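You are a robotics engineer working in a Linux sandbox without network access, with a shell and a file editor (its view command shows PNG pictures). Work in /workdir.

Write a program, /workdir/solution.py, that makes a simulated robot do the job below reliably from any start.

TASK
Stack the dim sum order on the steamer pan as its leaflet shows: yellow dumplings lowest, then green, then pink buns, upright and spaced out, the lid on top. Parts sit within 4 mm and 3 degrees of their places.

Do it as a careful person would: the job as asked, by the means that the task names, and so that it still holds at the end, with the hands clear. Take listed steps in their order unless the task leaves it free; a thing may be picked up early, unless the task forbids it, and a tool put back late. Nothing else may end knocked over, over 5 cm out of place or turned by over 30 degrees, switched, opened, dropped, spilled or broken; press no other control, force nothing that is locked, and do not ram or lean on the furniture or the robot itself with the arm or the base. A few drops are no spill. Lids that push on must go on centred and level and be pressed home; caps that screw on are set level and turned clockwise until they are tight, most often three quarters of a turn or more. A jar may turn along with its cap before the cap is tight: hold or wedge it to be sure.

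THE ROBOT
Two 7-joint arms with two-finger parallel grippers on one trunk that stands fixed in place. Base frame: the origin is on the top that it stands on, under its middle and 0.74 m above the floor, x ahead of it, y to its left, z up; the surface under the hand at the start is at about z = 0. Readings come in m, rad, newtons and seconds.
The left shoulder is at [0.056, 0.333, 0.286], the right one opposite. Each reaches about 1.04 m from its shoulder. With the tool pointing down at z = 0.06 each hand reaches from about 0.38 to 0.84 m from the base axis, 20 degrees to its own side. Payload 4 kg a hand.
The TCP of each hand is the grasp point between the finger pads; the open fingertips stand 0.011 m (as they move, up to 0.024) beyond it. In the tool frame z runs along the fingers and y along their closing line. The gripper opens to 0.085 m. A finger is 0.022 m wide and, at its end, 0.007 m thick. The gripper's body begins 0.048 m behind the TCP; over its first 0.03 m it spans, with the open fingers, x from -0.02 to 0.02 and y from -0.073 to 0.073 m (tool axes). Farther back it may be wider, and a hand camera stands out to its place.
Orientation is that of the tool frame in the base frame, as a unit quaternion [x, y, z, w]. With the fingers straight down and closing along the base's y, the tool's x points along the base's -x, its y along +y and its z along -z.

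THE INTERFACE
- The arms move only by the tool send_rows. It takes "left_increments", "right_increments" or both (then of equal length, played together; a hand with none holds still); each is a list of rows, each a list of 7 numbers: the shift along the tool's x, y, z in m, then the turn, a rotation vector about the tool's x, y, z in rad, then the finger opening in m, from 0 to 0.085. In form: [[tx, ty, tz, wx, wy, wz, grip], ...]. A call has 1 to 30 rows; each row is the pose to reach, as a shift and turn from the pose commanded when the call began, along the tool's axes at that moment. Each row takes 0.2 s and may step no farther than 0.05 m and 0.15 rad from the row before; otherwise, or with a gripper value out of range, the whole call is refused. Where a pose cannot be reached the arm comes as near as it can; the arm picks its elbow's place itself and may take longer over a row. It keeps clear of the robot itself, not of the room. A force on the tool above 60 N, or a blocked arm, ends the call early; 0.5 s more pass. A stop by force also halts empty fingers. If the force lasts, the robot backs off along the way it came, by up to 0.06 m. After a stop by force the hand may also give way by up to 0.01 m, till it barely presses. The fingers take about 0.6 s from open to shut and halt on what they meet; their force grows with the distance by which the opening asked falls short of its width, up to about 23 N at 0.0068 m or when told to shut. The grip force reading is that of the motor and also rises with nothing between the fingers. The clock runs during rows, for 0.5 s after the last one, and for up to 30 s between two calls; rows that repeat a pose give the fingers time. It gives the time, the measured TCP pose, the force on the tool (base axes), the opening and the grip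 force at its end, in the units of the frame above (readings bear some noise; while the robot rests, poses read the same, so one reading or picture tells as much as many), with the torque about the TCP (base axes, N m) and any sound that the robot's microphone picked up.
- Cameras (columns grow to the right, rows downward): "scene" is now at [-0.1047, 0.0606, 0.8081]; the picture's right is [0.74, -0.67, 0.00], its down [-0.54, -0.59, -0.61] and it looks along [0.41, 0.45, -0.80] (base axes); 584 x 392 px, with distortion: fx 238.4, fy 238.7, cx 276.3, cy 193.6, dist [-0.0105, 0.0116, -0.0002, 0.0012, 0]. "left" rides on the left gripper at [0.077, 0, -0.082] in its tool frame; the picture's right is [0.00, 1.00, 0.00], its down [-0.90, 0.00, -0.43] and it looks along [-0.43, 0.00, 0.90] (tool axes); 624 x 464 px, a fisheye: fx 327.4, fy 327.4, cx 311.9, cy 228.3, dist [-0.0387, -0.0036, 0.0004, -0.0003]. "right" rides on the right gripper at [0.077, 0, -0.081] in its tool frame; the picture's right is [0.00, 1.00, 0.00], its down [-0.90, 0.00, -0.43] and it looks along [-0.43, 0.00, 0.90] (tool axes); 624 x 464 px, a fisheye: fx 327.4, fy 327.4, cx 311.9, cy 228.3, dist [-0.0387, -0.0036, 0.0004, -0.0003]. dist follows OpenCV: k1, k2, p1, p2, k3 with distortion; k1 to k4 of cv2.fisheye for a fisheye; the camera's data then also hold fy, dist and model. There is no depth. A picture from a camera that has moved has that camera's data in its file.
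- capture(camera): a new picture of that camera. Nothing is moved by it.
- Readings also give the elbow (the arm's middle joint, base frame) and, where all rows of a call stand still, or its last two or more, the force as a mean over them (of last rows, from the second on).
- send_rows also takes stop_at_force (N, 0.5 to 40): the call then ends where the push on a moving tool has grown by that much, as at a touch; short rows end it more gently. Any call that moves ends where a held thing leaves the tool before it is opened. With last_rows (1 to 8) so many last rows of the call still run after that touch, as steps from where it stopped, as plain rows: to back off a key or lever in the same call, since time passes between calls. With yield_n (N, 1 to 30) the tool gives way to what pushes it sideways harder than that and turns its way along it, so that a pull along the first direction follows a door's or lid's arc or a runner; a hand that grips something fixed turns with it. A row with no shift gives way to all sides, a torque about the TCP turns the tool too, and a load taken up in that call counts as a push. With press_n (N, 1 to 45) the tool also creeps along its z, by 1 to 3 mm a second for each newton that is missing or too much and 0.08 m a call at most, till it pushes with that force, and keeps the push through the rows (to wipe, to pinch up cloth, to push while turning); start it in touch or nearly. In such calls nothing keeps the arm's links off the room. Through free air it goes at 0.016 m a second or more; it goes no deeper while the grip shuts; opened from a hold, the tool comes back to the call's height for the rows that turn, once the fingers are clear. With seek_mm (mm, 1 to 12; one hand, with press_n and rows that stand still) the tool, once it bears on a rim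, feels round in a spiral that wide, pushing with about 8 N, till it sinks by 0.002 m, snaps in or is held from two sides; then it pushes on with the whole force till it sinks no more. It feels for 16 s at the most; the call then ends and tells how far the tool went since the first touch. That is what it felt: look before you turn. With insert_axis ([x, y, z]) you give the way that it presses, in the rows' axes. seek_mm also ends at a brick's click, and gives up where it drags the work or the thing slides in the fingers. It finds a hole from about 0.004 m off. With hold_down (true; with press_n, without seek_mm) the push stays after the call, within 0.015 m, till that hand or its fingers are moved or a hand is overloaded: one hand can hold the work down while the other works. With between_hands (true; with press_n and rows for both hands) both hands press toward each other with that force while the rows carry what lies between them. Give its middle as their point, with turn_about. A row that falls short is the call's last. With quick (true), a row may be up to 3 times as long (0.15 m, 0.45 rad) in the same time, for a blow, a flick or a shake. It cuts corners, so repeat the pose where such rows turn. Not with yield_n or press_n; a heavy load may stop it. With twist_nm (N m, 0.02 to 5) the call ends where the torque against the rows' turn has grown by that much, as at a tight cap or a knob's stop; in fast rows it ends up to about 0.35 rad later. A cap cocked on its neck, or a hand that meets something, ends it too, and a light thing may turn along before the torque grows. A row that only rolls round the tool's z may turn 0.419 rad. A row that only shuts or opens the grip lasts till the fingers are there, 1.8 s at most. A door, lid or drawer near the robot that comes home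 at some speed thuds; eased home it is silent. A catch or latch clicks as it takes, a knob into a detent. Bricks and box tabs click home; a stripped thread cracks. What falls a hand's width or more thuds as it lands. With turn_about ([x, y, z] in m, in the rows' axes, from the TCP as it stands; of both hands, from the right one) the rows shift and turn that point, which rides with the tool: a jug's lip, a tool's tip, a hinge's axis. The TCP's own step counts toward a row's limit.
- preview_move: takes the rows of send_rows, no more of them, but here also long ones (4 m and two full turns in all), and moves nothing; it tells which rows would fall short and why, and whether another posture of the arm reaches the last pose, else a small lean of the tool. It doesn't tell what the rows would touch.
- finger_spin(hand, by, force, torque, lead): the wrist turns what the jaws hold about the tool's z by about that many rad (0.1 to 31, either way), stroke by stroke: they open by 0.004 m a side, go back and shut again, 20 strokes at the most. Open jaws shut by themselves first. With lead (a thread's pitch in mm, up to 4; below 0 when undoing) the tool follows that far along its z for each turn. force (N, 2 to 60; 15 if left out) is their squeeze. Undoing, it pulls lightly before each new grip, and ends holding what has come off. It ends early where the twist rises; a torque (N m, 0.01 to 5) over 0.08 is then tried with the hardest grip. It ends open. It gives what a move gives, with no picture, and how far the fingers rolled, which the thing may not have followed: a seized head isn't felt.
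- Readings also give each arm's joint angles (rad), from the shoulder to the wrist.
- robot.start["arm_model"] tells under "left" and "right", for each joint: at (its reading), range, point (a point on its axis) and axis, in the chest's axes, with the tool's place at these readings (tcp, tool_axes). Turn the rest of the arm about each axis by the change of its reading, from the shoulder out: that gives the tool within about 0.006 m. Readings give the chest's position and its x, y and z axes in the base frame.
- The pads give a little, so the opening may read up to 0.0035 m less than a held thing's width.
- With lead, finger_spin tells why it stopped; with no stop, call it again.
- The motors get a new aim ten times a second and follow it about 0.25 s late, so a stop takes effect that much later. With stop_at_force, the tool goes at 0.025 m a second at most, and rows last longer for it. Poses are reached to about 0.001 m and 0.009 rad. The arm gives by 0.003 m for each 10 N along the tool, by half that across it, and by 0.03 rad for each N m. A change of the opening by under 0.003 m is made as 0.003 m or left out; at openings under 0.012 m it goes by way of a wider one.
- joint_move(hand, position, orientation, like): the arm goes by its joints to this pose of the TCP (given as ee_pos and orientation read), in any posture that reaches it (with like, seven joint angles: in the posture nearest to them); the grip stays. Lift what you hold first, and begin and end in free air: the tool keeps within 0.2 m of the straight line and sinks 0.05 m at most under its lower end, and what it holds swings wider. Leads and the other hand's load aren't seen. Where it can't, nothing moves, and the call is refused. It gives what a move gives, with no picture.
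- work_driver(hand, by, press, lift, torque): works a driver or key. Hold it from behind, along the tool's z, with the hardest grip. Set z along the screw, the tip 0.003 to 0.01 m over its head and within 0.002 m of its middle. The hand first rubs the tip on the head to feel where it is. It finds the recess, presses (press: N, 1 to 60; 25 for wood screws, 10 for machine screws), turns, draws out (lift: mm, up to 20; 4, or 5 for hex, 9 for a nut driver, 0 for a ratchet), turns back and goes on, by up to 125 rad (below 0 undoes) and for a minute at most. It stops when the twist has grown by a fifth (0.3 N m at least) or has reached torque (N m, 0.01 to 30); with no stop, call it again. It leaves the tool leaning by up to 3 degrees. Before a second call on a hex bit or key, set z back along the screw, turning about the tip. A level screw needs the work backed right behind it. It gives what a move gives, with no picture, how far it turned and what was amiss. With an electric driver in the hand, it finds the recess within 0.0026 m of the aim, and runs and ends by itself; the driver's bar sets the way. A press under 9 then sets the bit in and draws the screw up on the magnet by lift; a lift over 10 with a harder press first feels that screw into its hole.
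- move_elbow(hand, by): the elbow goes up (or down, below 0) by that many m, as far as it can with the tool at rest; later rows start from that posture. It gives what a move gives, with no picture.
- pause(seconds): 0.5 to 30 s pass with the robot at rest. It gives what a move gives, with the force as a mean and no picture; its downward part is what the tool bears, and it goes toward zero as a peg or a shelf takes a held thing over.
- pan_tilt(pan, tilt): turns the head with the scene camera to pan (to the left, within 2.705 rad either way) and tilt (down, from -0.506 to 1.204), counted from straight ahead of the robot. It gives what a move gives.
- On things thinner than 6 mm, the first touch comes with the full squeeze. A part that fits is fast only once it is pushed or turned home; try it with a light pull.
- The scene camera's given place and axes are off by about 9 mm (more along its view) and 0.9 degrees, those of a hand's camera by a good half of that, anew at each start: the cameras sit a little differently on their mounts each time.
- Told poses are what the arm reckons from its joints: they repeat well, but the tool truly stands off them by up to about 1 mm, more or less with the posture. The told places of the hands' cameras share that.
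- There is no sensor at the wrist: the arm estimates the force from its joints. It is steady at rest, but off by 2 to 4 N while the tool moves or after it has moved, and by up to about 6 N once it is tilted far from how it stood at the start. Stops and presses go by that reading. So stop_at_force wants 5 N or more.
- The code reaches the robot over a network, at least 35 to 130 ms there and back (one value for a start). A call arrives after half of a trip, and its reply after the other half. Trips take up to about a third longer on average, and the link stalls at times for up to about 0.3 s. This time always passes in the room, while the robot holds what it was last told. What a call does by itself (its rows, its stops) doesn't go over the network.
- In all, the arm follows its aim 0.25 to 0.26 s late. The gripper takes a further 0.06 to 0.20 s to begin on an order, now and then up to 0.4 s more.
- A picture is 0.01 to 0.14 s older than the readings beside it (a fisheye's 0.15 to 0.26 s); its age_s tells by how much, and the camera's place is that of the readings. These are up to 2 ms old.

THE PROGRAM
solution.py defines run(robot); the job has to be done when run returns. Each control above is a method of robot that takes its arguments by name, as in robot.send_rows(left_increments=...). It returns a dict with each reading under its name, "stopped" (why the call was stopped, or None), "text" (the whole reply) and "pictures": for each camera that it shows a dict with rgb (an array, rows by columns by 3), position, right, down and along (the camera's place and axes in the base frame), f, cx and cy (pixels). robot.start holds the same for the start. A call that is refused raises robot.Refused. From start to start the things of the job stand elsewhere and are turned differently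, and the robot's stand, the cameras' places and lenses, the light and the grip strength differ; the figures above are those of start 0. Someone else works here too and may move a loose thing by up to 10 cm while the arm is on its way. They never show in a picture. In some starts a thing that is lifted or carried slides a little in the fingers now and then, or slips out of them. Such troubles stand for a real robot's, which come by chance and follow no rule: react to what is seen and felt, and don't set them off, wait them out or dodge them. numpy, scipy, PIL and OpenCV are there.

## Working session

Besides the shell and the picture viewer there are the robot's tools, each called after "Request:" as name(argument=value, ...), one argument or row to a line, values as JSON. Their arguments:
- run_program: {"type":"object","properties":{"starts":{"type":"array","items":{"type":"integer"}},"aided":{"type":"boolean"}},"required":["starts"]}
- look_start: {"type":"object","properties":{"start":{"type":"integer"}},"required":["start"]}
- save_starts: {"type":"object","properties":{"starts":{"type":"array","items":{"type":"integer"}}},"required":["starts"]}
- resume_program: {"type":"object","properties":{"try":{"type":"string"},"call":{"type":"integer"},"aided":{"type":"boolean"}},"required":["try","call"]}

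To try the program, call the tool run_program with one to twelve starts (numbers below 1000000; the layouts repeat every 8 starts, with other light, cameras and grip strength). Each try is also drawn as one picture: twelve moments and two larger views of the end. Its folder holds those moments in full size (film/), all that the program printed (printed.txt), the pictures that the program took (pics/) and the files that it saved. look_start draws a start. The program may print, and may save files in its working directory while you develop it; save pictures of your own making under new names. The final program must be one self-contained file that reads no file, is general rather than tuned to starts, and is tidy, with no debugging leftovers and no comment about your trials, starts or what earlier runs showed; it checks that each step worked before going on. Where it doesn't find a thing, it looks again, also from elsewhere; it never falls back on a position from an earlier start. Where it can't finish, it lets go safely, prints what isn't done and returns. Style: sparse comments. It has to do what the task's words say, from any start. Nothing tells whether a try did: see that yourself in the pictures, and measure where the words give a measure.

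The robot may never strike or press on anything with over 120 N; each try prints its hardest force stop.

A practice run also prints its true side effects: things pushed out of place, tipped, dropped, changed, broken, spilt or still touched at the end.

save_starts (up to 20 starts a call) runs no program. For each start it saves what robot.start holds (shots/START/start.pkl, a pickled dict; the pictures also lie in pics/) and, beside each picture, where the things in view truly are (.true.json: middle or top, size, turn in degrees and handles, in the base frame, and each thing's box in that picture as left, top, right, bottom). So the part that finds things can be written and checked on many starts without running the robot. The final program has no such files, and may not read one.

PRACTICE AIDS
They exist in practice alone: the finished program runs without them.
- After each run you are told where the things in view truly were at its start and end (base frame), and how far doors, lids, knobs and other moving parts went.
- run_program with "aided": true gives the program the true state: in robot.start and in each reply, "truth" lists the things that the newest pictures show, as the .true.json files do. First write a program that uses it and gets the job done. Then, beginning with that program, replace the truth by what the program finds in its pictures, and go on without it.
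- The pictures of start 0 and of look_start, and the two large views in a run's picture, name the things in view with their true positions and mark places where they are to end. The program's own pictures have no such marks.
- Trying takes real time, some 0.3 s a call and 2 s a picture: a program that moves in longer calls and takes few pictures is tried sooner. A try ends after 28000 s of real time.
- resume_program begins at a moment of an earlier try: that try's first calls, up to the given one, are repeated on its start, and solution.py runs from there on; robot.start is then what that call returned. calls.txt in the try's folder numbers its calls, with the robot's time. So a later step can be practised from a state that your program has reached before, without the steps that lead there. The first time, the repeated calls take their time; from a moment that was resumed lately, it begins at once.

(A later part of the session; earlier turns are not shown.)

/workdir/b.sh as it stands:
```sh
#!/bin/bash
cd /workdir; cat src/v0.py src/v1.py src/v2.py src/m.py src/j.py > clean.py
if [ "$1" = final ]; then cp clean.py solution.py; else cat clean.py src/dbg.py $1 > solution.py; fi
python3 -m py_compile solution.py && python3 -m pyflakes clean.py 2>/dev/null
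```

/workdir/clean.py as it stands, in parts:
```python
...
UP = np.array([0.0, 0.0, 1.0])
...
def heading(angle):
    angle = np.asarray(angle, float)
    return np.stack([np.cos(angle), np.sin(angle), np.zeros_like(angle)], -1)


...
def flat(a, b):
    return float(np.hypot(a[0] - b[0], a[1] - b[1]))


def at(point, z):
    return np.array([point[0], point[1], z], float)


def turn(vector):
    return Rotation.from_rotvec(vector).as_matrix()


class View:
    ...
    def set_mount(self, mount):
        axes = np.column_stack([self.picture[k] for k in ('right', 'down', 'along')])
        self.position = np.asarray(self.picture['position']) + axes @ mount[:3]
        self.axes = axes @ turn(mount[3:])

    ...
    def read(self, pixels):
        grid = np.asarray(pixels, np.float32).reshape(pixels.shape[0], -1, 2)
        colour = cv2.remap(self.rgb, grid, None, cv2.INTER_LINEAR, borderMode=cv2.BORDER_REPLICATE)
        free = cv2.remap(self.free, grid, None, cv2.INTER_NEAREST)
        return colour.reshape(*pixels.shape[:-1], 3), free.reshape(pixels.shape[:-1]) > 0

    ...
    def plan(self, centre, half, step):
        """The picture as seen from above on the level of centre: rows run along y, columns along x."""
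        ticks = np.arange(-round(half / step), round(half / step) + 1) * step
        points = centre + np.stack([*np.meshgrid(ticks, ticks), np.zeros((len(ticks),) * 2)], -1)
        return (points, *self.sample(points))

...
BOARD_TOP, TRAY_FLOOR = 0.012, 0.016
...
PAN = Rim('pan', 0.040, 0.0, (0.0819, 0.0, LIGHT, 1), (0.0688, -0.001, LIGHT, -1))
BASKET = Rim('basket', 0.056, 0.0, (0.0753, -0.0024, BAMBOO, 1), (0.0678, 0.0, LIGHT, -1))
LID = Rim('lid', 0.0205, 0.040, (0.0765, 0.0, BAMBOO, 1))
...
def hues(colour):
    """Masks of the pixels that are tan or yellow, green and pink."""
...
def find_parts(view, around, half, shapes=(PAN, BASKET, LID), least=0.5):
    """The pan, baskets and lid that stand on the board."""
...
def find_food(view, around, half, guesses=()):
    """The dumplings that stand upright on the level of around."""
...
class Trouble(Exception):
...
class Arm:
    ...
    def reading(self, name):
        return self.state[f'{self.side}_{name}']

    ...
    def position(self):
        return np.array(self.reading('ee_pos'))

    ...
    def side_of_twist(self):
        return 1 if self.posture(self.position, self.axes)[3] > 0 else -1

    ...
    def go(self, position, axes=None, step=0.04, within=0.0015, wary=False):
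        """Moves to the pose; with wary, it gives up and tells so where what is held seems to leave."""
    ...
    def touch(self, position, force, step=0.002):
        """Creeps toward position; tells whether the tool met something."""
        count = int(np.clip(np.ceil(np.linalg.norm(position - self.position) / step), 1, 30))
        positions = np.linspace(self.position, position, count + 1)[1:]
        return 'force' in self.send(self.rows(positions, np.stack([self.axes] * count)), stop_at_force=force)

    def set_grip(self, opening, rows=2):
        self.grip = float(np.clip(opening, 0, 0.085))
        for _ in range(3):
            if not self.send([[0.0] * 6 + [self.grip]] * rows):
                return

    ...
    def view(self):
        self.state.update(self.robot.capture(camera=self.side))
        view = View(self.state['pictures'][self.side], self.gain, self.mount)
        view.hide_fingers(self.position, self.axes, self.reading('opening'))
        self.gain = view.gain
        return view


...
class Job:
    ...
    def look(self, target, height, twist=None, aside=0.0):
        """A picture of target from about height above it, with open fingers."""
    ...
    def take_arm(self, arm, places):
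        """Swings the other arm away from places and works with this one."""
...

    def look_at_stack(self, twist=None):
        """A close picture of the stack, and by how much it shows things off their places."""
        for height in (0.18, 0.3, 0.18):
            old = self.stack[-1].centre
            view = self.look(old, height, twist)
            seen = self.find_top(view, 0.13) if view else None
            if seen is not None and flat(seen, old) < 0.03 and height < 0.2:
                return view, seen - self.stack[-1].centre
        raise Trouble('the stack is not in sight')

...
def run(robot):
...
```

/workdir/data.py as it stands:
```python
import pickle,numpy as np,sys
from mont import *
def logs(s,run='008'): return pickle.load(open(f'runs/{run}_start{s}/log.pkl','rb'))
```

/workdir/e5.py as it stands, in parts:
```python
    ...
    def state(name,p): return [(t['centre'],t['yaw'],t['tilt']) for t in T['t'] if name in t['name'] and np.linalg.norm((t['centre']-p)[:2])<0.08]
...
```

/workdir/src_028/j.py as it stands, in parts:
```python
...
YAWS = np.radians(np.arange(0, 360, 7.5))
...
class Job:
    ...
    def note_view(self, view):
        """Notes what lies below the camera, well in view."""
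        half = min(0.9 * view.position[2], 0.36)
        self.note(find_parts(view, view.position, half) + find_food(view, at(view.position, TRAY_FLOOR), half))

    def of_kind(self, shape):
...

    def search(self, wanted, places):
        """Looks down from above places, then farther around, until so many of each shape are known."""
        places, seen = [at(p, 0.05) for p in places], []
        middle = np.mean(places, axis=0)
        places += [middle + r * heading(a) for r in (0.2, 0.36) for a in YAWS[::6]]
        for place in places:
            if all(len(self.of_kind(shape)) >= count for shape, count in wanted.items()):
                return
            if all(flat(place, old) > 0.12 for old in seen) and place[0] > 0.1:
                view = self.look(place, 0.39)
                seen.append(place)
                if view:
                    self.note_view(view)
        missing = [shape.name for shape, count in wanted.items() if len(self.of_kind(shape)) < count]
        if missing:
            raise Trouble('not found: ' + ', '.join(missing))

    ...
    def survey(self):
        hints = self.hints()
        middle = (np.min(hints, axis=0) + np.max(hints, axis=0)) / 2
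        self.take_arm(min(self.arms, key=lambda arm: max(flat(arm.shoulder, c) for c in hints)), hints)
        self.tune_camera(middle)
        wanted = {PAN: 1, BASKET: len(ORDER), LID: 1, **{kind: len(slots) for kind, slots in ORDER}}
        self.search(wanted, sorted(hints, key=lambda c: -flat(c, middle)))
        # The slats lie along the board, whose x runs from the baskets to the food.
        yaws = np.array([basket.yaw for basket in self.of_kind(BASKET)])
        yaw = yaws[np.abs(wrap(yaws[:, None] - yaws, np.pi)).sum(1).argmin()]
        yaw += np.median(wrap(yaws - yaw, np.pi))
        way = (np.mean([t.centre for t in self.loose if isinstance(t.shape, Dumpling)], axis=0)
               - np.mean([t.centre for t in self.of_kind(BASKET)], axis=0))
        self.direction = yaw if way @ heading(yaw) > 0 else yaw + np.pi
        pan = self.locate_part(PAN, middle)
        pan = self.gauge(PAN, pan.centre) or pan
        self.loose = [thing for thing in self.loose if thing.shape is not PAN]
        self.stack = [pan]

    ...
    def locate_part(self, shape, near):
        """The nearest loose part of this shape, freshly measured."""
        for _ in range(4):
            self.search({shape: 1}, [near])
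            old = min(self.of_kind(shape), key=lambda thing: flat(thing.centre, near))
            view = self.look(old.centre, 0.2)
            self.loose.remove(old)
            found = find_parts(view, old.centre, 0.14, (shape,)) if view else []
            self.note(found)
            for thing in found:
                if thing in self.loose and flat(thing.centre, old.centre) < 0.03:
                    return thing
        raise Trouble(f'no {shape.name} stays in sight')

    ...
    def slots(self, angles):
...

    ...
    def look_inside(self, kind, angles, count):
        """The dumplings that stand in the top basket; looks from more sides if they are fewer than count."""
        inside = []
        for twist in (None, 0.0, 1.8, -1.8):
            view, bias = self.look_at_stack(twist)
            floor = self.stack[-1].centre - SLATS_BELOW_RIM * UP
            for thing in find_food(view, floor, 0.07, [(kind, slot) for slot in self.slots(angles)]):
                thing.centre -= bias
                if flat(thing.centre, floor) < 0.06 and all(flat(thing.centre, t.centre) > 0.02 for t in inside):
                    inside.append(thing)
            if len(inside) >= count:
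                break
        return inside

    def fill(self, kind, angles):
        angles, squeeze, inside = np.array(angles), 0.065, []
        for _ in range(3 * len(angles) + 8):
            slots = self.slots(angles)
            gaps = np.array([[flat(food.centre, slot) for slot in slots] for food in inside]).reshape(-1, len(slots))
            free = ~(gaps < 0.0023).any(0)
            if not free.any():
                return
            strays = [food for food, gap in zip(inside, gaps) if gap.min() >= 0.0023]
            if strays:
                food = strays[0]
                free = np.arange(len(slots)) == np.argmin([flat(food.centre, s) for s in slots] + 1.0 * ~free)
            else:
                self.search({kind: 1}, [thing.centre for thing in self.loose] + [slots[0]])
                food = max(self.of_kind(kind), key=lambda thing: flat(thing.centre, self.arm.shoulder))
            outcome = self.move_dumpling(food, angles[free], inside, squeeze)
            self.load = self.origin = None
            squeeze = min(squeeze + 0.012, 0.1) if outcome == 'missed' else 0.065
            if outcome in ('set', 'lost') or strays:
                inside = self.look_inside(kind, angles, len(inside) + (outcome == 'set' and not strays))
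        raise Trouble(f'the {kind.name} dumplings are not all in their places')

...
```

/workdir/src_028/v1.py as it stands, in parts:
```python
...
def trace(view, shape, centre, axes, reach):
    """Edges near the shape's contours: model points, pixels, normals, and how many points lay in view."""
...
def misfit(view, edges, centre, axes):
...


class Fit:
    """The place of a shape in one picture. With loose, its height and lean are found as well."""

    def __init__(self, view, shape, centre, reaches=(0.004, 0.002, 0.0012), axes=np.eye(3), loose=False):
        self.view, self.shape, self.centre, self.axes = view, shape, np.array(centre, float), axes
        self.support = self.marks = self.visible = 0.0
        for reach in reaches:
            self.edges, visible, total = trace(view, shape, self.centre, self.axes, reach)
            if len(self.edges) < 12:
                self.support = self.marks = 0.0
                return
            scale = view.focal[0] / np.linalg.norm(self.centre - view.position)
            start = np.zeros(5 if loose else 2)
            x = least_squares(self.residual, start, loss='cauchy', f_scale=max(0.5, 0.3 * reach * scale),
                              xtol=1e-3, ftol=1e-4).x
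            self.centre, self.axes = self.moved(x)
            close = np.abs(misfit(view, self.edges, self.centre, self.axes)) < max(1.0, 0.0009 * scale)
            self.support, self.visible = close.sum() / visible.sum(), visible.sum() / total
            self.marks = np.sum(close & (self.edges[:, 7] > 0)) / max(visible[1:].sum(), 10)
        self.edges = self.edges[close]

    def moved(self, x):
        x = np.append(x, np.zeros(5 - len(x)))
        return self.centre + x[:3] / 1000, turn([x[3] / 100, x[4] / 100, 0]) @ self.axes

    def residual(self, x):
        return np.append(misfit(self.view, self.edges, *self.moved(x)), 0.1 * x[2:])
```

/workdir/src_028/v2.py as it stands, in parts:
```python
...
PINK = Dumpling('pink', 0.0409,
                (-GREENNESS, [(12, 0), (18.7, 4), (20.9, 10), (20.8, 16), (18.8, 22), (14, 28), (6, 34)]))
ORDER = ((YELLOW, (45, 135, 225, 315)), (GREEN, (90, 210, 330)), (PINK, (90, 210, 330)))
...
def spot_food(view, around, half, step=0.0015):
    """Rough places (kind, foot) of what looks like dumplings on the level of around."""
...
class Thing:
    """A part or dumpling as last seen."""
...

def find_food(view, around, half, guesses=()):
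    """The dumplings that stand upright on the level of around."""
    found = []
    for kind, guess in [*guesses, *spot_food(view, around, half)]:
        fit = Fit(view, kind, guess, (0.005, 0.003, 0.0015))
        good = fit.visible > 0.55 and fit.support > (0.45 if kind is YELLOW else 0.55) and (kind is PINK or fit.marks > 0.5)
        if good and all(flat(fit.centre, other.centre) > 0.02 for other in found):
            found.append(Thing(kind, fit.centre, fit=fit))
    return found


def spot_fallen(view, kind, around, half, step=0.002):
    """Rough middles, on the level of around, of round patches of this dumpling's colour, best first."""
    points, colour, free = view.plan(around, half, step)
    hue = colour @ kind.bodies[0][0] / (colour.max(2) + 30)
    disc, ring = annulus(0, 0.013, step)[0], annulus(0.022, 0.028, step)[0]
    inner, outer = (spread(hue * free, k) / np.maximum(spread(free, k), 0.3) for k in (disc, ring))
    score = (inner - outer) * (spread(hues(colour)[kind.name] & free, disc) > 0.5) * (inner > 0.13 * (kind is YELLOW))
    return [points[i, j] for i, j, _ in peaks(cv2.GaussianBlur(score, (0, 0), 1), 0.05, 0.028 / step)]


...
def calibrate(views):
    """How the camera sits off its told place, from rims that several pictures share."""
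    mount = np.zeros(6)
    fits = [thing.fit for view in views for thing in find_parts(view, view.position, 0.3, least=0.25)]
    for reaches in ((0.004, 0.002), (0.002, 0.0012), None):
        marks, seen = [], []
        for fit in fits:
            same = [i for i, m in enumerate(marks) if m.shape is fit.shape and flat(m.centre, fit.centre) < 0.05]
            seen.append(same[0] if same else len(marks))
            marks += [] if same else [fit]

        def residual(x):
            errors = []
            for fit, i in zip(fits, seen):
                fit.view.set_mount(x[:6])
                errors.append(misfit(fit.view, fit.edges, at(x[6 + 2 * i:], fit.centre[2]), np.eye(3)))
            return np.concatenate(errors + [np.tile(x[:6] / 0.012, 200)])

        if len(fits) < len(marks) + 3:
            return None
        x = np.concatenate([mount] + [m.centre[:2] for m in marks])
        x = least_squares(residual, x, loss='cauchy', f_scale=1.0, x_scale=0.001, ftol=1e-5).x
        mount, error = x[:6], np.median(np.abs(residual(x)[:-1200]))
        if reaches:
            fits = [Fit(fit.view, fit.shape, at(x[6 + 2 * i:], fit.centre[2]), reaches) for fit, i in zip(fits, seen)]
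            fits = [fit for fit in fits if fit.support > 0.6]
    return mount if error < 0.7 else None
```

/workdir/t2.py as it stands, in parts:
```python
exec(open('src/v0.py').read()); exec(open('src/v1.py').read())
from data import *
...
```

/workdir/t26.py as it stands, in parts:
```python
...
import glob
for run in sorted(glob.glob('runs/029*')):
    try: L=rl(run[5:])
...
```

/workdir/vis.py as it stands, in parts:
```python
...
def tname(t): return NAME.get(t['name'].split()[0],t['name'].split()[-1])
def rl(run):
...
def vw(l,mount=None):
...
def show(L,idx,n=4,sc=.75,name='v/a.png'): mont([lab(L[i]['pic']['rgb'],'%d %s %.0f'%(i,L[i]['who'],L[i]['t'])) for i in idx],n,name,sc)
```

```bash
cd /workdir; cat > t27.py <<'E'
exec(open('vis.py').read())
L=rl('030_start5')+rl('030_start3')
show(L,[0,1,2,3,4,6],3,1.0)
E
python3 t27.py; cat runs/030_start5/notes.txt | cut -c1-200 | head -3
```

```text
  27.3 SHORT left hand out of reach, approached as far as the arm can: row 10 (row 10: joint 4 at its end (1 is at the shoulder); short by 0.039 m and 0.087 rad)
  28.1 SHORT left hand out of reach, approached as far as the arm can: row 1 (row 1: joint 4 at its end (1 is at the shoulder); short by 0.008 m and 0.017 rad)
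  28.9 SHORT left hand out of reach, approached as far as the arm can: row 1 (row 1: joint 4 at its end (1 is at the shoulder); short by 0.008 m and 0.017 rad)
```

View /workdir/v/a.png

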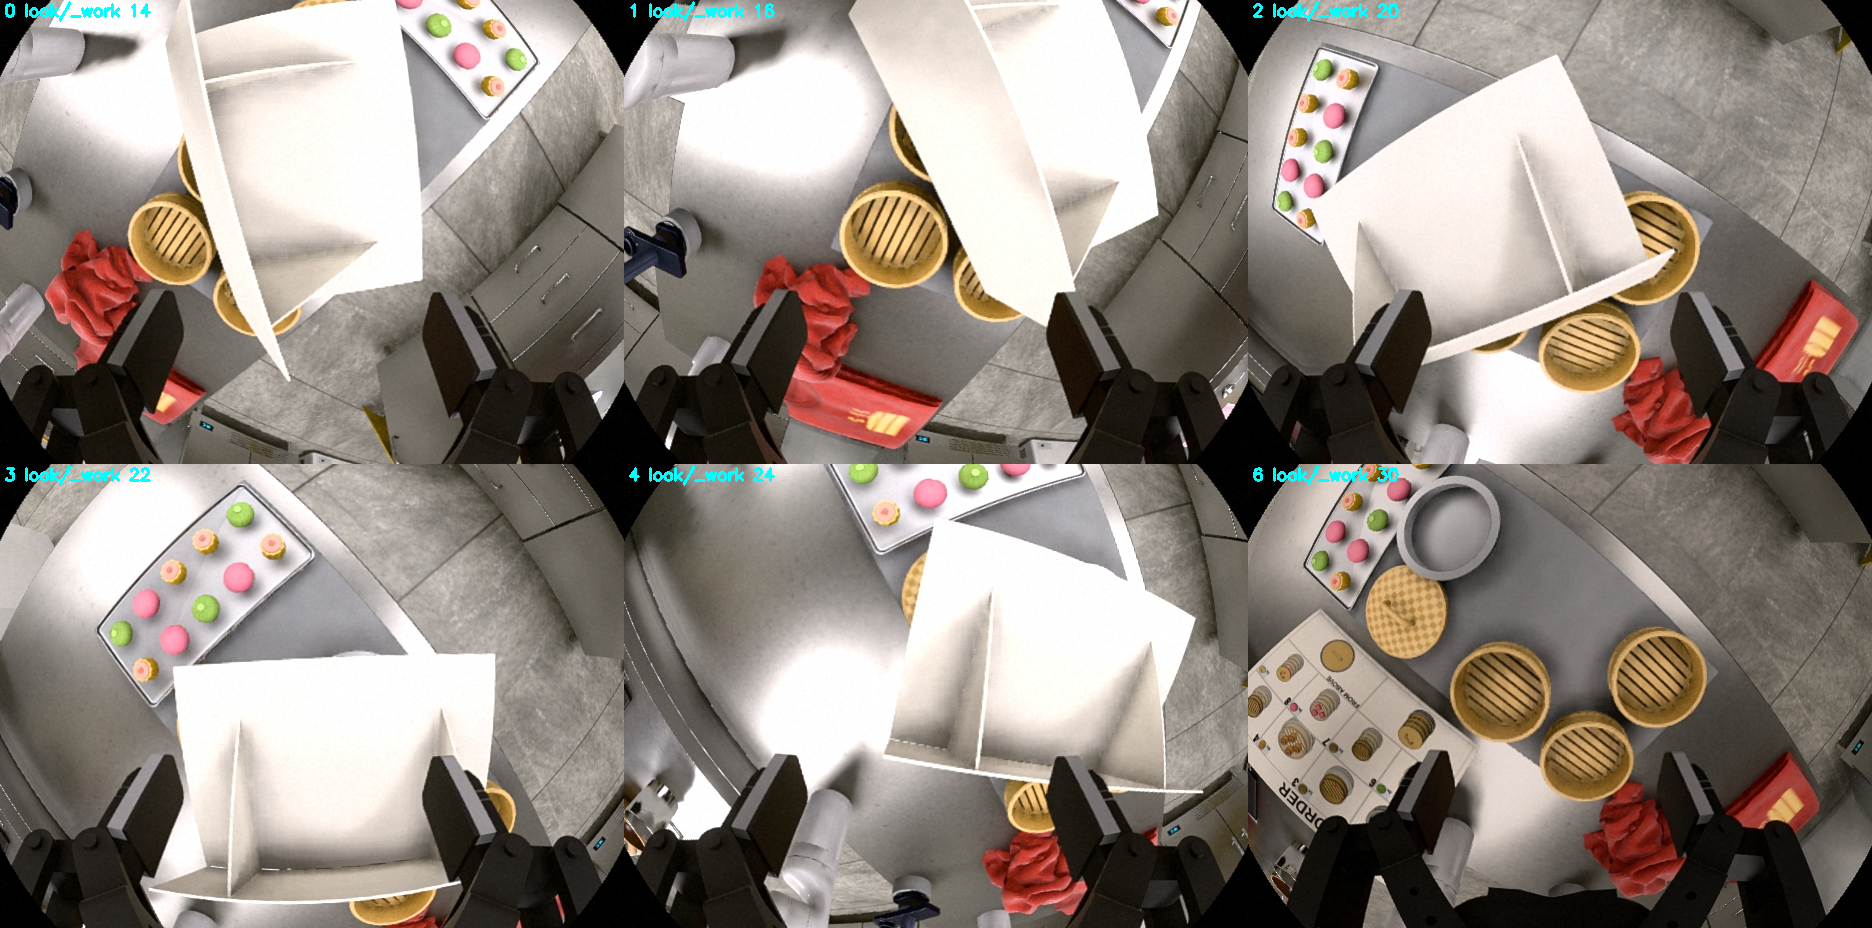

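```bash
cd /workdir; cat > e18.py <<'E'


def _work(self):
    arm=self.arms[0]
    self.take_arm(arm,[np.array([.5,.3,0])])
    self.look(np.array([.56,.35,.05]),.45)
    T=lambda n:[t for t in self.state['truth'] if n in t['name']]
    t=T('leaflet')[0]; y=np.radians(t['yaw']); back=heading(y+np.pi/2)
    top=at(np.array(t['centre'])+.0665*back,.239)
    z=.5*back-.866*UP; x=-heading(y); axes=np.column_stack([x,np.cross(z,x),z])
    arm.grip=.05
    arm.go(at(top-.05*z,.35),axes,within=.005); arm.go(top-.05*z,axes); arm.view()
    print(arm.touch(top+.012*z,10,.005)); arm.set_grip(0,4); print(arm.reading('opening'),arm.reading('contact_force'))
    p=arm.position
    arm.go(p+.05*UP,step=.01); self.state.update(self.robot.pause(seconds=1)); arm.view(); print(T('leaflet'),arm.reading('contact_force'))
    arm.go(p+[-.08,-.09,.05],step=.02); arm.view(); print(T('leaflet'))
    print(arm.touch(p+[-.08,-.09,-.006],6,.003)); arm.set_grip(.05); arm.go(arm.position-.06*z); arm.go(at(arm.position,.35))
    self.look(np.array([.56,.35,.05]),.45)
    print(T('leaflet'),T('pan'))
Job.work=_work
E
./b.sh e18.py; echo ok
```

```text
ok
```

Request:
run_program(
  starts=[5],
  aided=true,
)

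```text
start 5: the program ran to its end; ended at 47 s after 25 calls; force stops 0; side effects: none; picture: runs/031_start5/film.png
truly, at the start (base frame, m): dim sum basket middle [0.601, 0.106, 0.04], turned 78.0 degrees; pork dumpling middle [0.738, 0.605, 0.03], turned 79.0 degrees; pork dumpling middle [0.631, 0.702, 0.03], turned 179.0 degrees; pork dumpling middle [0.495, 0.653, 0.03], turned -131.0 degrees; dim sum basket middle [0.428, 0.13, 0.04], turned 79.0 degrees; chive dumpling middle [0.753, 0.677, 0.032], turned 79.0 degrees; chive dumpling middle [0.616, 0.629, 0.032], turned 129.0 degrees; chive dumpling middle [0.509, 0.726, 0.032], turned 179.0 degrees; dim sum basket middle [0.461, 0.302, 0.04], turned 79.0 degrees; peach bun middle [0.677, 0.617, 0.034], turned 79.0 degrees; peach bun middle [0.556, 0.641, 0.034], turned 129.0 degrees; peach bun middle [0.57, 0.714, 0.034], turned 179.0 degrees; dim sum lid middle [0.5, 0.504, 0.042], turned 79.0 degrees; staff t-shirt middle [0.301, -0.097, 0.044], its own corners (two of the hem, then the upper outer ends) [[0.395, -0.106, 0.004], [0.287, -0.113, 0.002], [0.405, 0.014, 0.012], [0.358, -0.169, 0.001]], the middle of its top edge [0.199, -0.043, 0.005], 12% lying open; dim sum leaflet middle [0.564, 0.354, 0.089], turned 130.0 degrees; dim sum board middle [0.569, 0.393, 0.006], turned 79.0 degrees
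truly, at the end (base frame, m): dim sum basket middle [0.601, 0.106, 0.04], turned 78.0 degrees; pork dumpling middle [0.738, 0.605, 0.03], turned 79.0 degrees; pork dumpling middle [0.692, 0.69, 0.03], turned 129.0 degrees; pork dumpling middle [0.631, 0.702, 0.03], turned 179.0 degrees; pork dumpling middle [0.495, 0.653, 0.03], turned -131.0 degrees; dim sum basket middle [0.428, 0.13, 0.04], turned 79.0 degrees; chive dumpling middle [0.753, 0.677, 0.032], turned 79.0 degrees; chive dumpling middle [0.616, 0.629, 0.032], turned 129.0 degrees; chive dumpling middle [0.509, 0.726, 0.032], turned 179.0 degrees; peach bun middle [0.677, 0.617, 0.034], turned 79.0 degrees; peach bun middle [0.556, 0.641, 0.034], turned 129.0 degrees; peach bun middle [0.57, 0.714, 0.034], turned 179.0 degrees; dim sum lid middle [0.5, 0.504, 0.042], turned 79.0 degrees; dim sum leaflet middle [0.484, 0.262, 0.088], turned 130.0 degrees; steamer pan middle [0.628, 0.381, 0.032], turned 79.0 degrees; dim sum board middle [0.569, 0.393, 0.006], turned 79.0 degrees
False
0.0027 [0.7, -2.1, 0.3]
[{'name': 'dim sum leaflet', 'centre': [0.562, 0.351, 0.137], 'size': [0.42, 0.193, 0.265], 'yaw': 130.0, 'tilt': 121, 'foot_top_z': [-0.014, 0.289]}] [1.9, -0.7, -2.5]
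[{'name': 'dim sum leaflet', 'centre': [0.48, 0.26, 0.137], 'size': [0.42, 0.193, 0.265], 'yaw': 130.0, 'tilt': 121, 'foot_top_z': [-0.014, 0.288]}]
True
[{'name': 'dim sum leaflet', 'centre': [0.484, 0.262, 0.088], 'size': [0.42, 0.193, 0.265], 'yaw': 130.0, 'tilt': 120, 'foot_top_z': [-0.062, 0.238]}] [{'name': 'steamer pan', 'centre': [0.628, 0.381, 0.032], 'size': [0.164, 0.164, 0.04], 'yaw': 79.0, 'tilt': 0, 'foot_top_z': [0.012, 0.052]}]
The order is stacked.
end t 46.6 calls 17 pics 5 elbow 0.104
```

```bash
cd /workdir; python3 - <<'E'
import re
s=open('src/v1.py').read()
a=s.index('class Fit:')
s=s[:a]+'''class Fit:
    """The place of a shape in one picture. With loose, its height and lean are found as well."""

    def __init__(self, view, shape, centre, reaches=(0.004, 0.002, 0.0012), axes=np.eye(3), loose=False):
        self.view, self.shape, self.centre, self.axes = view, shape, np.array(centre, float), axes
        self.support = self.marks = self.visible = 0.0
        start = np.zeros(5 if loose else 3 if isinstance(shape, Rim) else 2)
        self.height, self.stiffness = centre[2], 0.02 if loose else 1.0
        for reach in reaches:
            self.edges, visible, total = trace(view, shape, self.centre, self.axes, reach)
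            if len(self.edges) < 12:
                self.support = self.marks = 0.0
                return
            scale = view.focal[0] / np.linalg.norm(self.centre - view.position)
            x = least_squares(self.residual, start, loss='cauchy', f_scale=max(0.5, 0.3 * reach * scale),
                              xtol=1e-3, ftol=1e-4).x
            self.centre, self.axes = self.moved(x)
            close = np.abs(misfit(view, self.edges, self.centre, self.axes)) < max(1.0, 0.0009 * scale)
            self.support, self.visible = close.sum() / visible.sum(), visible.sum() / total
            self.marks = np.sum(close & (self.edges[:, 7] > 0)) / max(visible[1:].sum(), 10)
        self.edges = self.edges[close]
        if not loose:
            # A rim may look a little large or small; it is put back on its level along the line of sight.
            size = (self.height - view.position[2]) / (self.centre[2] - view.position[2])
            self.centre = at(view.position + size * (self.centre - view.position), self.height)
            self.support *= abs(size - 1) < 0.05

    def moved(self, x):
        x = np.append(x, np.zeros(5 - len(x)))
        return self.centre + x[:3] / 1000, turn([x[3] / 100, x[4] / 100, 0]) @ self.axes

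    def residual(self, x):
        centre, axes = self.moved(x)
        rise = np.full(100, 100 * self.stiffness * (centre[2] - self.height))
        return np.concatenate([misfit(self.view, self.edges, centre, axes), rise, 0.1 * x[2:]])
'''
open('src/v1.py','w').write(s)
E
cat > t28.py <<'E'
import sys,glob
src=sys.argv[1]
exec(open('vis.py').read().replace("src/",src+"/"))
from multiprocessing import Pool
SH={'pan':PAN,'basket':BASKET,'lid':LID}; OFF={'basket':.028,'lid':-.0095,'pan':.02}
def one(run):
    cv2.setNumThreads(1)
    try: L=rl(run[5:])
    except: return []
    o=[]
    for i,l in enumerate(L):
        T=[(tname(t),np.array(t['centre'])+OFF[tname(t)]*UP) for t in l['truth'] or [] if tname(t) in SH]
        if 'look_at_stack' in l['who'] or (l['who'].startswith('move_d') and l['p'][2]>.1) or 'gauge' in l['who']:
            v=vw(l); B=[c for n,c in T if n=='basket' and c[2]>.09]
            if not B or any(n=='lid' and c[2]>.1 for n,c in T): continue
            c=max(B,key=lambda c:c[2])
            if flat(c,v.position)>.13: continue
            f=Fit(v,BASKET,c+[.001,-.001,0])
            if f.visible>.3: o.append((l['who'][:9],f.support,flat(f.centre,c)*1e3,run[5:],i))
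        elif l['who'] in('look/search','look/locate_part') or i==0:
            for tag,m in (('cal',L[-1]['mount']),('raw',np.zeros(6))):
                if tag=='raw' and l['p'][2]<.3: continue
                v=vw(l,m); half=min(.9*v.position[2],.36); F=find_parts(v,v.position,half)
                for n,c in T:
                    if c[2]<.07 and np.abs(c-v.position)[:2].max()<half-.01 and Fit(v,SH[n],c).visible>.7:
                        g=[t for t in F if t.shape.name==n and flat(t.centre,c)<.03]
                        o.append((tag+' '+n,g[0].fit.support if g else 0,flat(g[0].centre,c)*1e3 if g else 0,run[5:],i))
                for t in F:
                    if not any(n==t.shape.name and flat(c,t.centre)<.03 for n,c in T): o.append((tag+' false',t.fit.support,0,run[5:],i,t.shape.name,t.centre.round(2)))
    return o
with Pool(8) as p: R=sum(p.map(one,sorted(glob.glob('runs/029*')+glob.glob('runs/021*'))),[])
for k in sorted({r[0] for r in R}):
    a=np.array([r[1:3] for r in R if r[0]==k]); print(k.ljust(12),len(a),'zero',(a[:,0]==0).sum(),'sup',np.percentile(a[a[:,0]>0,0],[0,5,50]).round(2),'err',np.percentile(a[:,1],[50,95,100]).round(2))
print([r[1:] for r in R if 'false' in r[0]][:6])
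E
nproc; export OMP_NUM_THREADS=1 OPENBLAS_NUM_THREADS=1; time python3 t28.py src_028; python3 t28.py src
```

```text
2
cal basket   157 zero 0 sup [0.58 0.75 0.98] err [0.83 1.76 3.12]
cal false    4 zero 0 sup [0.57 0.58 0.75] err [0. 0. 0.]
cal lid      56 zero 0 sup [0.52 0.75 1.  ] err [1.01 1.79 2.66]
cal pan      49 zero 4 sup [0.55 0.7  0.98] err [0.89 2.94 3.96]
look/gaug    54 zero 0 sup [0.62 0.76 0.98] err [0.76 1.64 2.22]
look/look    186 zero 0 sup [0.52 0.9  0.98] err [0.78 1.59 2.99]
move_dump    200 zero 0 sup [0.69 0.8  0.9 ] err [0.73 1.61 3.11]
raw basket   57 zero 20 sup [0.51 0.53 0.83] err [ 2.18 13.98 17.42]
raw false    5 zero 0 sup [0.63 0.64 0.69] err [0. 0. 0.]
raw lid      26 zero 9 sup [0.51 0.56 1.  ] err [ 2.7  12.25 13.34]
raw pan      29 zero 12 sup [0.5  0.5  0.63] err [ 1.78 11.83 13.41]
[(np.float64(0.9545454545454546), 0, '021_start47', 6, 'pan', array([ 0.48, -0.05,  0.05])), (np.float64(0.9547511312217195), 0, '021_start47', 6, 'pan', array([ 0.48, -0.05,  0.05])), (np.float64(0.6153846153846154), 0, '021_start49', 55, 'lid', array([ 0.46, -0.04,  0.03])), (np.float64(0.6583333333333333), 0, '021_start8', 0, 'lid', array([0.41, 0.41, 0.03])), (np.float64(0.725), 0, '021_start8', 0, 'lid', array([0.38, 0.22, 0.03])), (np.float64(0.8866666666666667), 0, '021_start8', 6, 'pan', array([0.56, 0.5 , 0.05]))]
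cal basket   157 zero 0 sup [0.64 0.84 0.98] err [0.85 1.85 3.16]
cal false    4 zero 0 sup [0.59 0.59 0.78] err [0. 0. 0.]
cal lid      56 zero 0 sup [0.88 1.   1.  ] err [0.93 1.85 2.92]
cal pan      49 zero 4 sup [0.55 0.74 0.98] err [0.92 2.95 4.61]
look/gaug    54 zero 0 sup [0.95 0.95 0.98] err [0.76 1.65 2.18]
look/look    186 zero 0 sup [0.9  0.94 0.98] err [0.75 1.61 3.03]
move_dump    200 zero 0 sup [0.77 0.81 0.92] err [0.77 1.66 3.46]
raw basket   57 zero 2 sup [0.81 0.83 0.98] err [ 4.49 14.7  17.62]
raw false    3 zero 0 sup [0.63 0.65 0.76] err [0. 0. 0.]
raw lid      26 zero 1 sup [0.61 0.86 1.  ] err [ 4.96 12.21 13.33]
raw pan      29 zero 1 sup [0.52 0.62 0.99] err [ 5.2  13.55 14.43]
[(np.float64(0.9545454545454546), 0, '021_start47', 6, 'pan', array([ 0.48, -0.05,  0.05])), (np.float64(0.9590909090909091), 0, '021_start47', 6, 'pan', array([ 0.48, -0.05,  0.05])), (np.float64(0.6307692307692307), 0, '021_start49', 55, 'lid', array([ 0.46, -0.04,  0.03])), (np.float64(0.7583333333333333), 0, '021_start8', 0, 'lid', array([0.38, 0.22, 0.03])), (np.float64(0.9256756756756757), 0, '021_start8', 6, 'pan', array([0.56, 0.5 , 0.05])), (np.float64(0.5857142857142857), 0, '029_start55', 44, 'lid', array([ 0.48, -0.04,  0.03]))]
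real	1m3.920s
user	1m56.283s
sys	0m4.046s
```

```bash
cd /workdir; cat > t29.py <<'E'
import sys,glob
exec(open('vis.py').read())
from multiprocessing import Pool
def one(run):
    cv2.setNumThreads(1)
    try: L=rl(run[5:])
    except: return []
    o=[]
    P=[(tname(t),np.array(t['centre'])) for l in L for t in l['truth'] or []]
    for i,l in enumerate(L):
        if l['who'] in('look/search','look/tune_camera') or (l['who'].startswith('move_d') and i%5==0):
            v=vw(l,L[-1]['mount']); half=min(.9*v.position[2],.36)
            for t in find_food(v,at(v.position,TRAY_FLOOR),half):
                true=any(n==t.shape.name and flat(c,t.centre)<.012 and c[2]<.04 for n,c in P)
                pts,col,free=v.plan(t.centre+.014*UP,.011,.002)
                r,g,b=np.median(col.reshape(-1,3),0)
                o.append((t.shape.name,true,t.fit.support,hues(col)[t.shape.name].mean(),(b-g)/(r+10),b/r,r,run[5:],i,l['who'],t.centre.round(2)))
    return o
with Pool(2) as p: R=sum(p.map(one,sorted(glob.glob('runs/029*')+glob.glob('runs/02[01]*')+glob.glob('runs/01[2-9]*'))),[])
for k in sorted({r[:2] for r in R}):
    a=np.array([r[2:7] for r in R if r[:2]==k]); print(k,len(a),*[np.percentile(x,[0,2,50,100]).round(2) for x in a.T])
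for r in R:
    if not r[1]: print(r[0],np.round(r[2:7],2),*r[7:])
E
export OMP_NUM_THREADS=1 OPENBLAS_NUM_THREADS=1; time python3 t29.py | cut -c1-200 | head -50
```

```text
('green', True) 328 [0.65 0.85 1.   1.  ] [0.91 0.95 1.   1.  ] [-0.72 -0.68 -0.61 -0.48] [0.53 0.56 0.63 0.7 ] [ 77.26  92.2  139.29 207.16]
('pink', False) 5 [0.58 0.58 0.64 0.69] [0.04 0.04 0.12 0.25] [-0.08 -0.08 -0.04 -0.03] [0.28 0.28 0.32 0.5 ] [146.21 146.88 160.82 233.5 ]
('pink', True) 457 [0.6  0.69 0.96 1.  ] [0.3 1.  1.  1. ] [-0.03  0.12  0.14  0.19] [0.64 0.67 0.73 1.  ] [ 79.01 160.68 227.48 248.92]
('yellow', False) 32 [0.46 0.46 0.53 0.59] [0.63 0.67 0.82 1.  ] [-0.4  -0.34 -0.25 -0.13] [0.4  0.43 0.51 0.7 ] [144.61 144.99 231.06 242.05]
('yellow', True) 223 [0.66 0.7  0.88 1.  ] [0.47 0.53 0.86 1.  ] [-0.66 -0.62 -0.21 -0.06] [0.07 0.12 0.54 0.86] [108.16 126.55 212.94 248.92]
yellow [  0.53   0.93  -0.25   0.44 147.3 ] 012_start10 30 look/search [0.64 0.42 0.02]
yellow [  0.55   0.98  -0.26   0.47 144.61] 012_start10 30 look/search [0.6  0.49 0.02]
yellow [  0.47   0.96  -0.29   0.44 145.22] 012_start10 30 look/search [0.65 0.47 0.02]
yellow [  0.59   0.95  -0.23   0.46 145.27] 012_start10 31 look/search [0.63 0.43 0.02]
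yellow [  0.5    1.    -0.26   0.49 150.15] 012_start10 31 look/search [0.59 0.49 0.02]
yellow [  0.48   0.99  -0.27   0.47 151.48] 012_start10 31 look/search [0.64 0.48 0.02]
yellow [  0.58   0.88  -0.2    0.5  174.98] 012_start10 32 look/search [0.6  0.44 0.02]
yellow [  0.53   0.95  -0.27   0.46 156.86] 012_start10 33 look/search [0.58 0.43 0.02]
yellow [  0.46   0.94  -0.24   0.51 165.63] 012_start10 34 look/search [0.63 0.36 0.02]
yellow [  0.53   0.93  -0.25   0.47 171.63] 012_start10 40 look/search [0.57 0.45 0.02]
yellow [  0.49   0.93  -0.22   0.48 179.09] 012_start10 40 look/search [0.62 0.44 0.02]
yellow [  0.47   0.91  -0.24   0.48 164.41] 012_start10 46 look/search [0.61 0.41 0.02]
yellow [  0.53   0.88  -0.22   0.5  232.2 ] 012_start8 31 look/search [0.57 0.5  0.02]
yellow [  0.57   0.82  -0.31   0.46 237.04] 012_start8 31 look/search [0.53 0.56 0.02]
yellow [  0.46   0.8   -0.25   0.53 236.83] 012_start8 31 look/search [0.58 0.55 0.02]
yellow [  0.53   0.71  -0.24   0.57 238.37] 012_start8 32 look/search [0.54 0.51 0.02]
yellow [  0.47   0.73  -0.25   0.56 238.82] 012_start8 32 look/search [0.59 0.5  0.02]
yellow [  0.53   0.72  -0.28   0.61 240.84] 012_start8 32 look/search [0.54 0.56 0.02]
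yellow [  0.47   0.73  -0.3    0.55 240.06] 012_start8 32 look/search [0.6  0.55 0.02]
pink [  0.69   0.05  -0.03   0.33 233.5 ] 012_start8 32 look/search [0.26 0.09 0.02]
yellow [  0.59   0.72  -0.16   0.61 237.9 ] 012_start8 33 look/search [0.55 0.51 0.02]
yellow [  0.53   0.7   -0.23   0.56 238.83] 012_start8 33 look/search [0.54 0.46 0.02]
yellow [  0.53   0.8   -0.25   0.52 228.15] 012_start8 34 look/search [0.53 0.5  0.02]
yellow [  0.55   0.82  -0.26   0.53 235.  ] 012_start8 34 look/search [0.53 0.45 0.02]
yellow [  0.55   0.71  -0.2    0.61 239.53] 012_start8 38 look/search [0.53 0.52 0.02]
yellow [  0.59   0.76  -0.23   0.54 228.29] 012_start8 39 look/search [0.56 0.51 0.02]
yellow [  0.48   0.78  -0.28   0.51 228.37] 012_start8 39 look/search [0.55 0.45 0.02]
yellow [  0.55   0.83  -0.4    0.4  231.27] 012_start8 39 look/search [0.61 0.45 0.02]
yellow [  0.46   0.79  -0.27   0.52 230.85] 012_start8 39 look/search [0.62 0.5  0.02]
yellow [  0.46   0.63  -0.13   0.7  242.05] 012_start8 40 look/search [0.55 0.53 0.02]
yellow [  0.55   0.75  -0.25   0.59 240.33] 012_start8 41 look/search [0.56 0.46 0.02]
pink [  0.58   0.25  -0.04   0.32 227.62] 012_start8 46 look/search [0.35 0.12 0.02]
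yellow [  0.51   0.78  -0.2    0.56 237.39] 012_start8 47 look/search [0.57 0.48 0.02]
yellow [  0.47   0.89  -0.27   0.5  237.48] 012_start8 47 look/search [0.51 0.49 0.02]
pink [  0.58   0.04  -0.04   0.28 154.53] 029_start57 6 look/search [ 0.02 -0.14  0.02]
pink [  0.65   0.18  -0.03   0.28 160.82] 029_start57 6 look/search [-0.05 -0.5   0.02]
pink [  0.64   0.12  -0.08   0.5  146.21] 029_start60 35 move_dumpling/new [0.51 0.68 0.02]
real	1m22.525s
user	2m20.814s
sys	0m2.219s
```

```bash
cd /workdir; python3 - <<'E'
s=open('src/v2.py').read()
a=s.index('def find_food'); b=s.index('def spot_fallen')
s=s[:a]+'''def find_food(view, around, half, guesses=(), least=0.6):
    """The dumplings that stand upright on the level of around."""
    found = []
    for kind, guess in [*guesses, *spot_food(view, around, half)]:
        fit = Fit(view, kind, guess, (0.005, 0.003, 0.0015))
        coloured = hues(view.plan(fit.centre + kind.middle * UP, 0.011, 0.002)[1])[kind.name].mean() > 0.4
        good = coloured and fit.visible > 0.55 and fit.support > least and (kind is PINK or fit.marks > 0.5)
        if good and all(flat(fit.centre, other.centre) > 0.02 for other in found):
            found.append(Thing(kind, fit.centre, fit=fit))
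    return found


'''+s[b:]
s=s.replace("find_parts(view, view.position, 0.3, least=0.25)]","find_parts(view, view.position, 0.3, least=0.4)]")
open('src/v2.py','w').write(s)
s=open('src/j.py').read()
a=s.index('    def search('); b=s.index("        # The slats lie along")
s=s[:a]+'''    def missing(self, wanted):
        return [shape.name for shape, count in wanted.items() if len(self.of_kind(shape)) < count]

    def search(self, wanted, places):
        """Pictures from above places, then from farther around, until so many of each shape are known."""
        places, seen, views = [at(p, 0.05) for p in places], [], []
        middle = np.mean(places, axis=0)
        for place in places + [middle + r * heading(a) for r in (0.2, 0.38) for a in YAWS[::6]]:
            if self.missing(wanted) and all(flat(place, old) > 0.12 for old in seen) and place[0] > 0.1:
                seen.append(place)
                view = self.look(place, 0.39)
                if view:
                    self.note_view(view)
                    views.append(view)
        return views

    def find(self, wanted, places):
        views = self.search(wanted, places)
        if self.missing(wanted):
            raise Trouble('not found: ' + ', '.join(self.missing(wanted)))
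        return views

    def tune_camera(self, views):
        """Finds the hand camera's mount from these pictures and closer ones of the pan."""
        for _ in range(2):
            way, pan = self.arm.side_of_twist(), self.of_kind(PAN)[0]
            poses = ((0.16, 1.9, 0), (0.22, 0, 0.6), (0.22, 0, -0.6), (0.16, -1.9, 0))
            views += [self.look(pan.centre, height, way * twist, aside) for height, twist, aside in poses]
            views = [view for view in views if view]
            self.arm.mount = calibrate(views)
            if self.arm.mount is not None:
                self.loose = []
                for view in views:
                    view.set_mount(self.arm.mount)
                    self.note_view(view)
                return
            views = [self.look(pan.centre, 0.39)]
        raise Trouble('the hand camera could not be tuned')

    def survey(self):
        hints = self.hints()
        middle = (np.min(hints, axis=0) + np.max(hints, axis=0)) / 2
        self.take_arm(min(self.arms, key=lambda arm: max(flat(arm.shoulder, c) for c in hints)), hints)
        wanted = {PAN: 1, BASKET: len(ORDER), LID: 1, **{kind: len(slots) for kind, slots in ORDER}}
        places = [middle] + sorted(hints, key=lambda c: -flat(c, middle))
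        views = self.search(wanted, places)
        if self.missing(wanted):
            self.clear_leaflet(views, middle)
            views = self.find(wanted, places)
        self.tune_camera(views[:4])
        self.find(wanted, places)
'''+s[b:]
s=s.replace("self.search({shape: 1}","self.find({shape: 1}").replace("self.search({kind: 1}","self.find({kind: 1}")
s=s.replace("[(kind, slot) for slot in self.slots(angles)]):","[(kind, slot) for slot in self.slots(angles)], 0.45):")
open('src/j.py','w').write(s)
E
cat > e19.py <<'E'


def _cl(self,views,middle): raise Trouble('views %d middle %s missing %s'%(len(views),middle,[(t.shape.name) for t in self.loose]))
Job.clear_leaflet=_cl
E
./b.sh e19.py; echo
```

```text
(no output)
```

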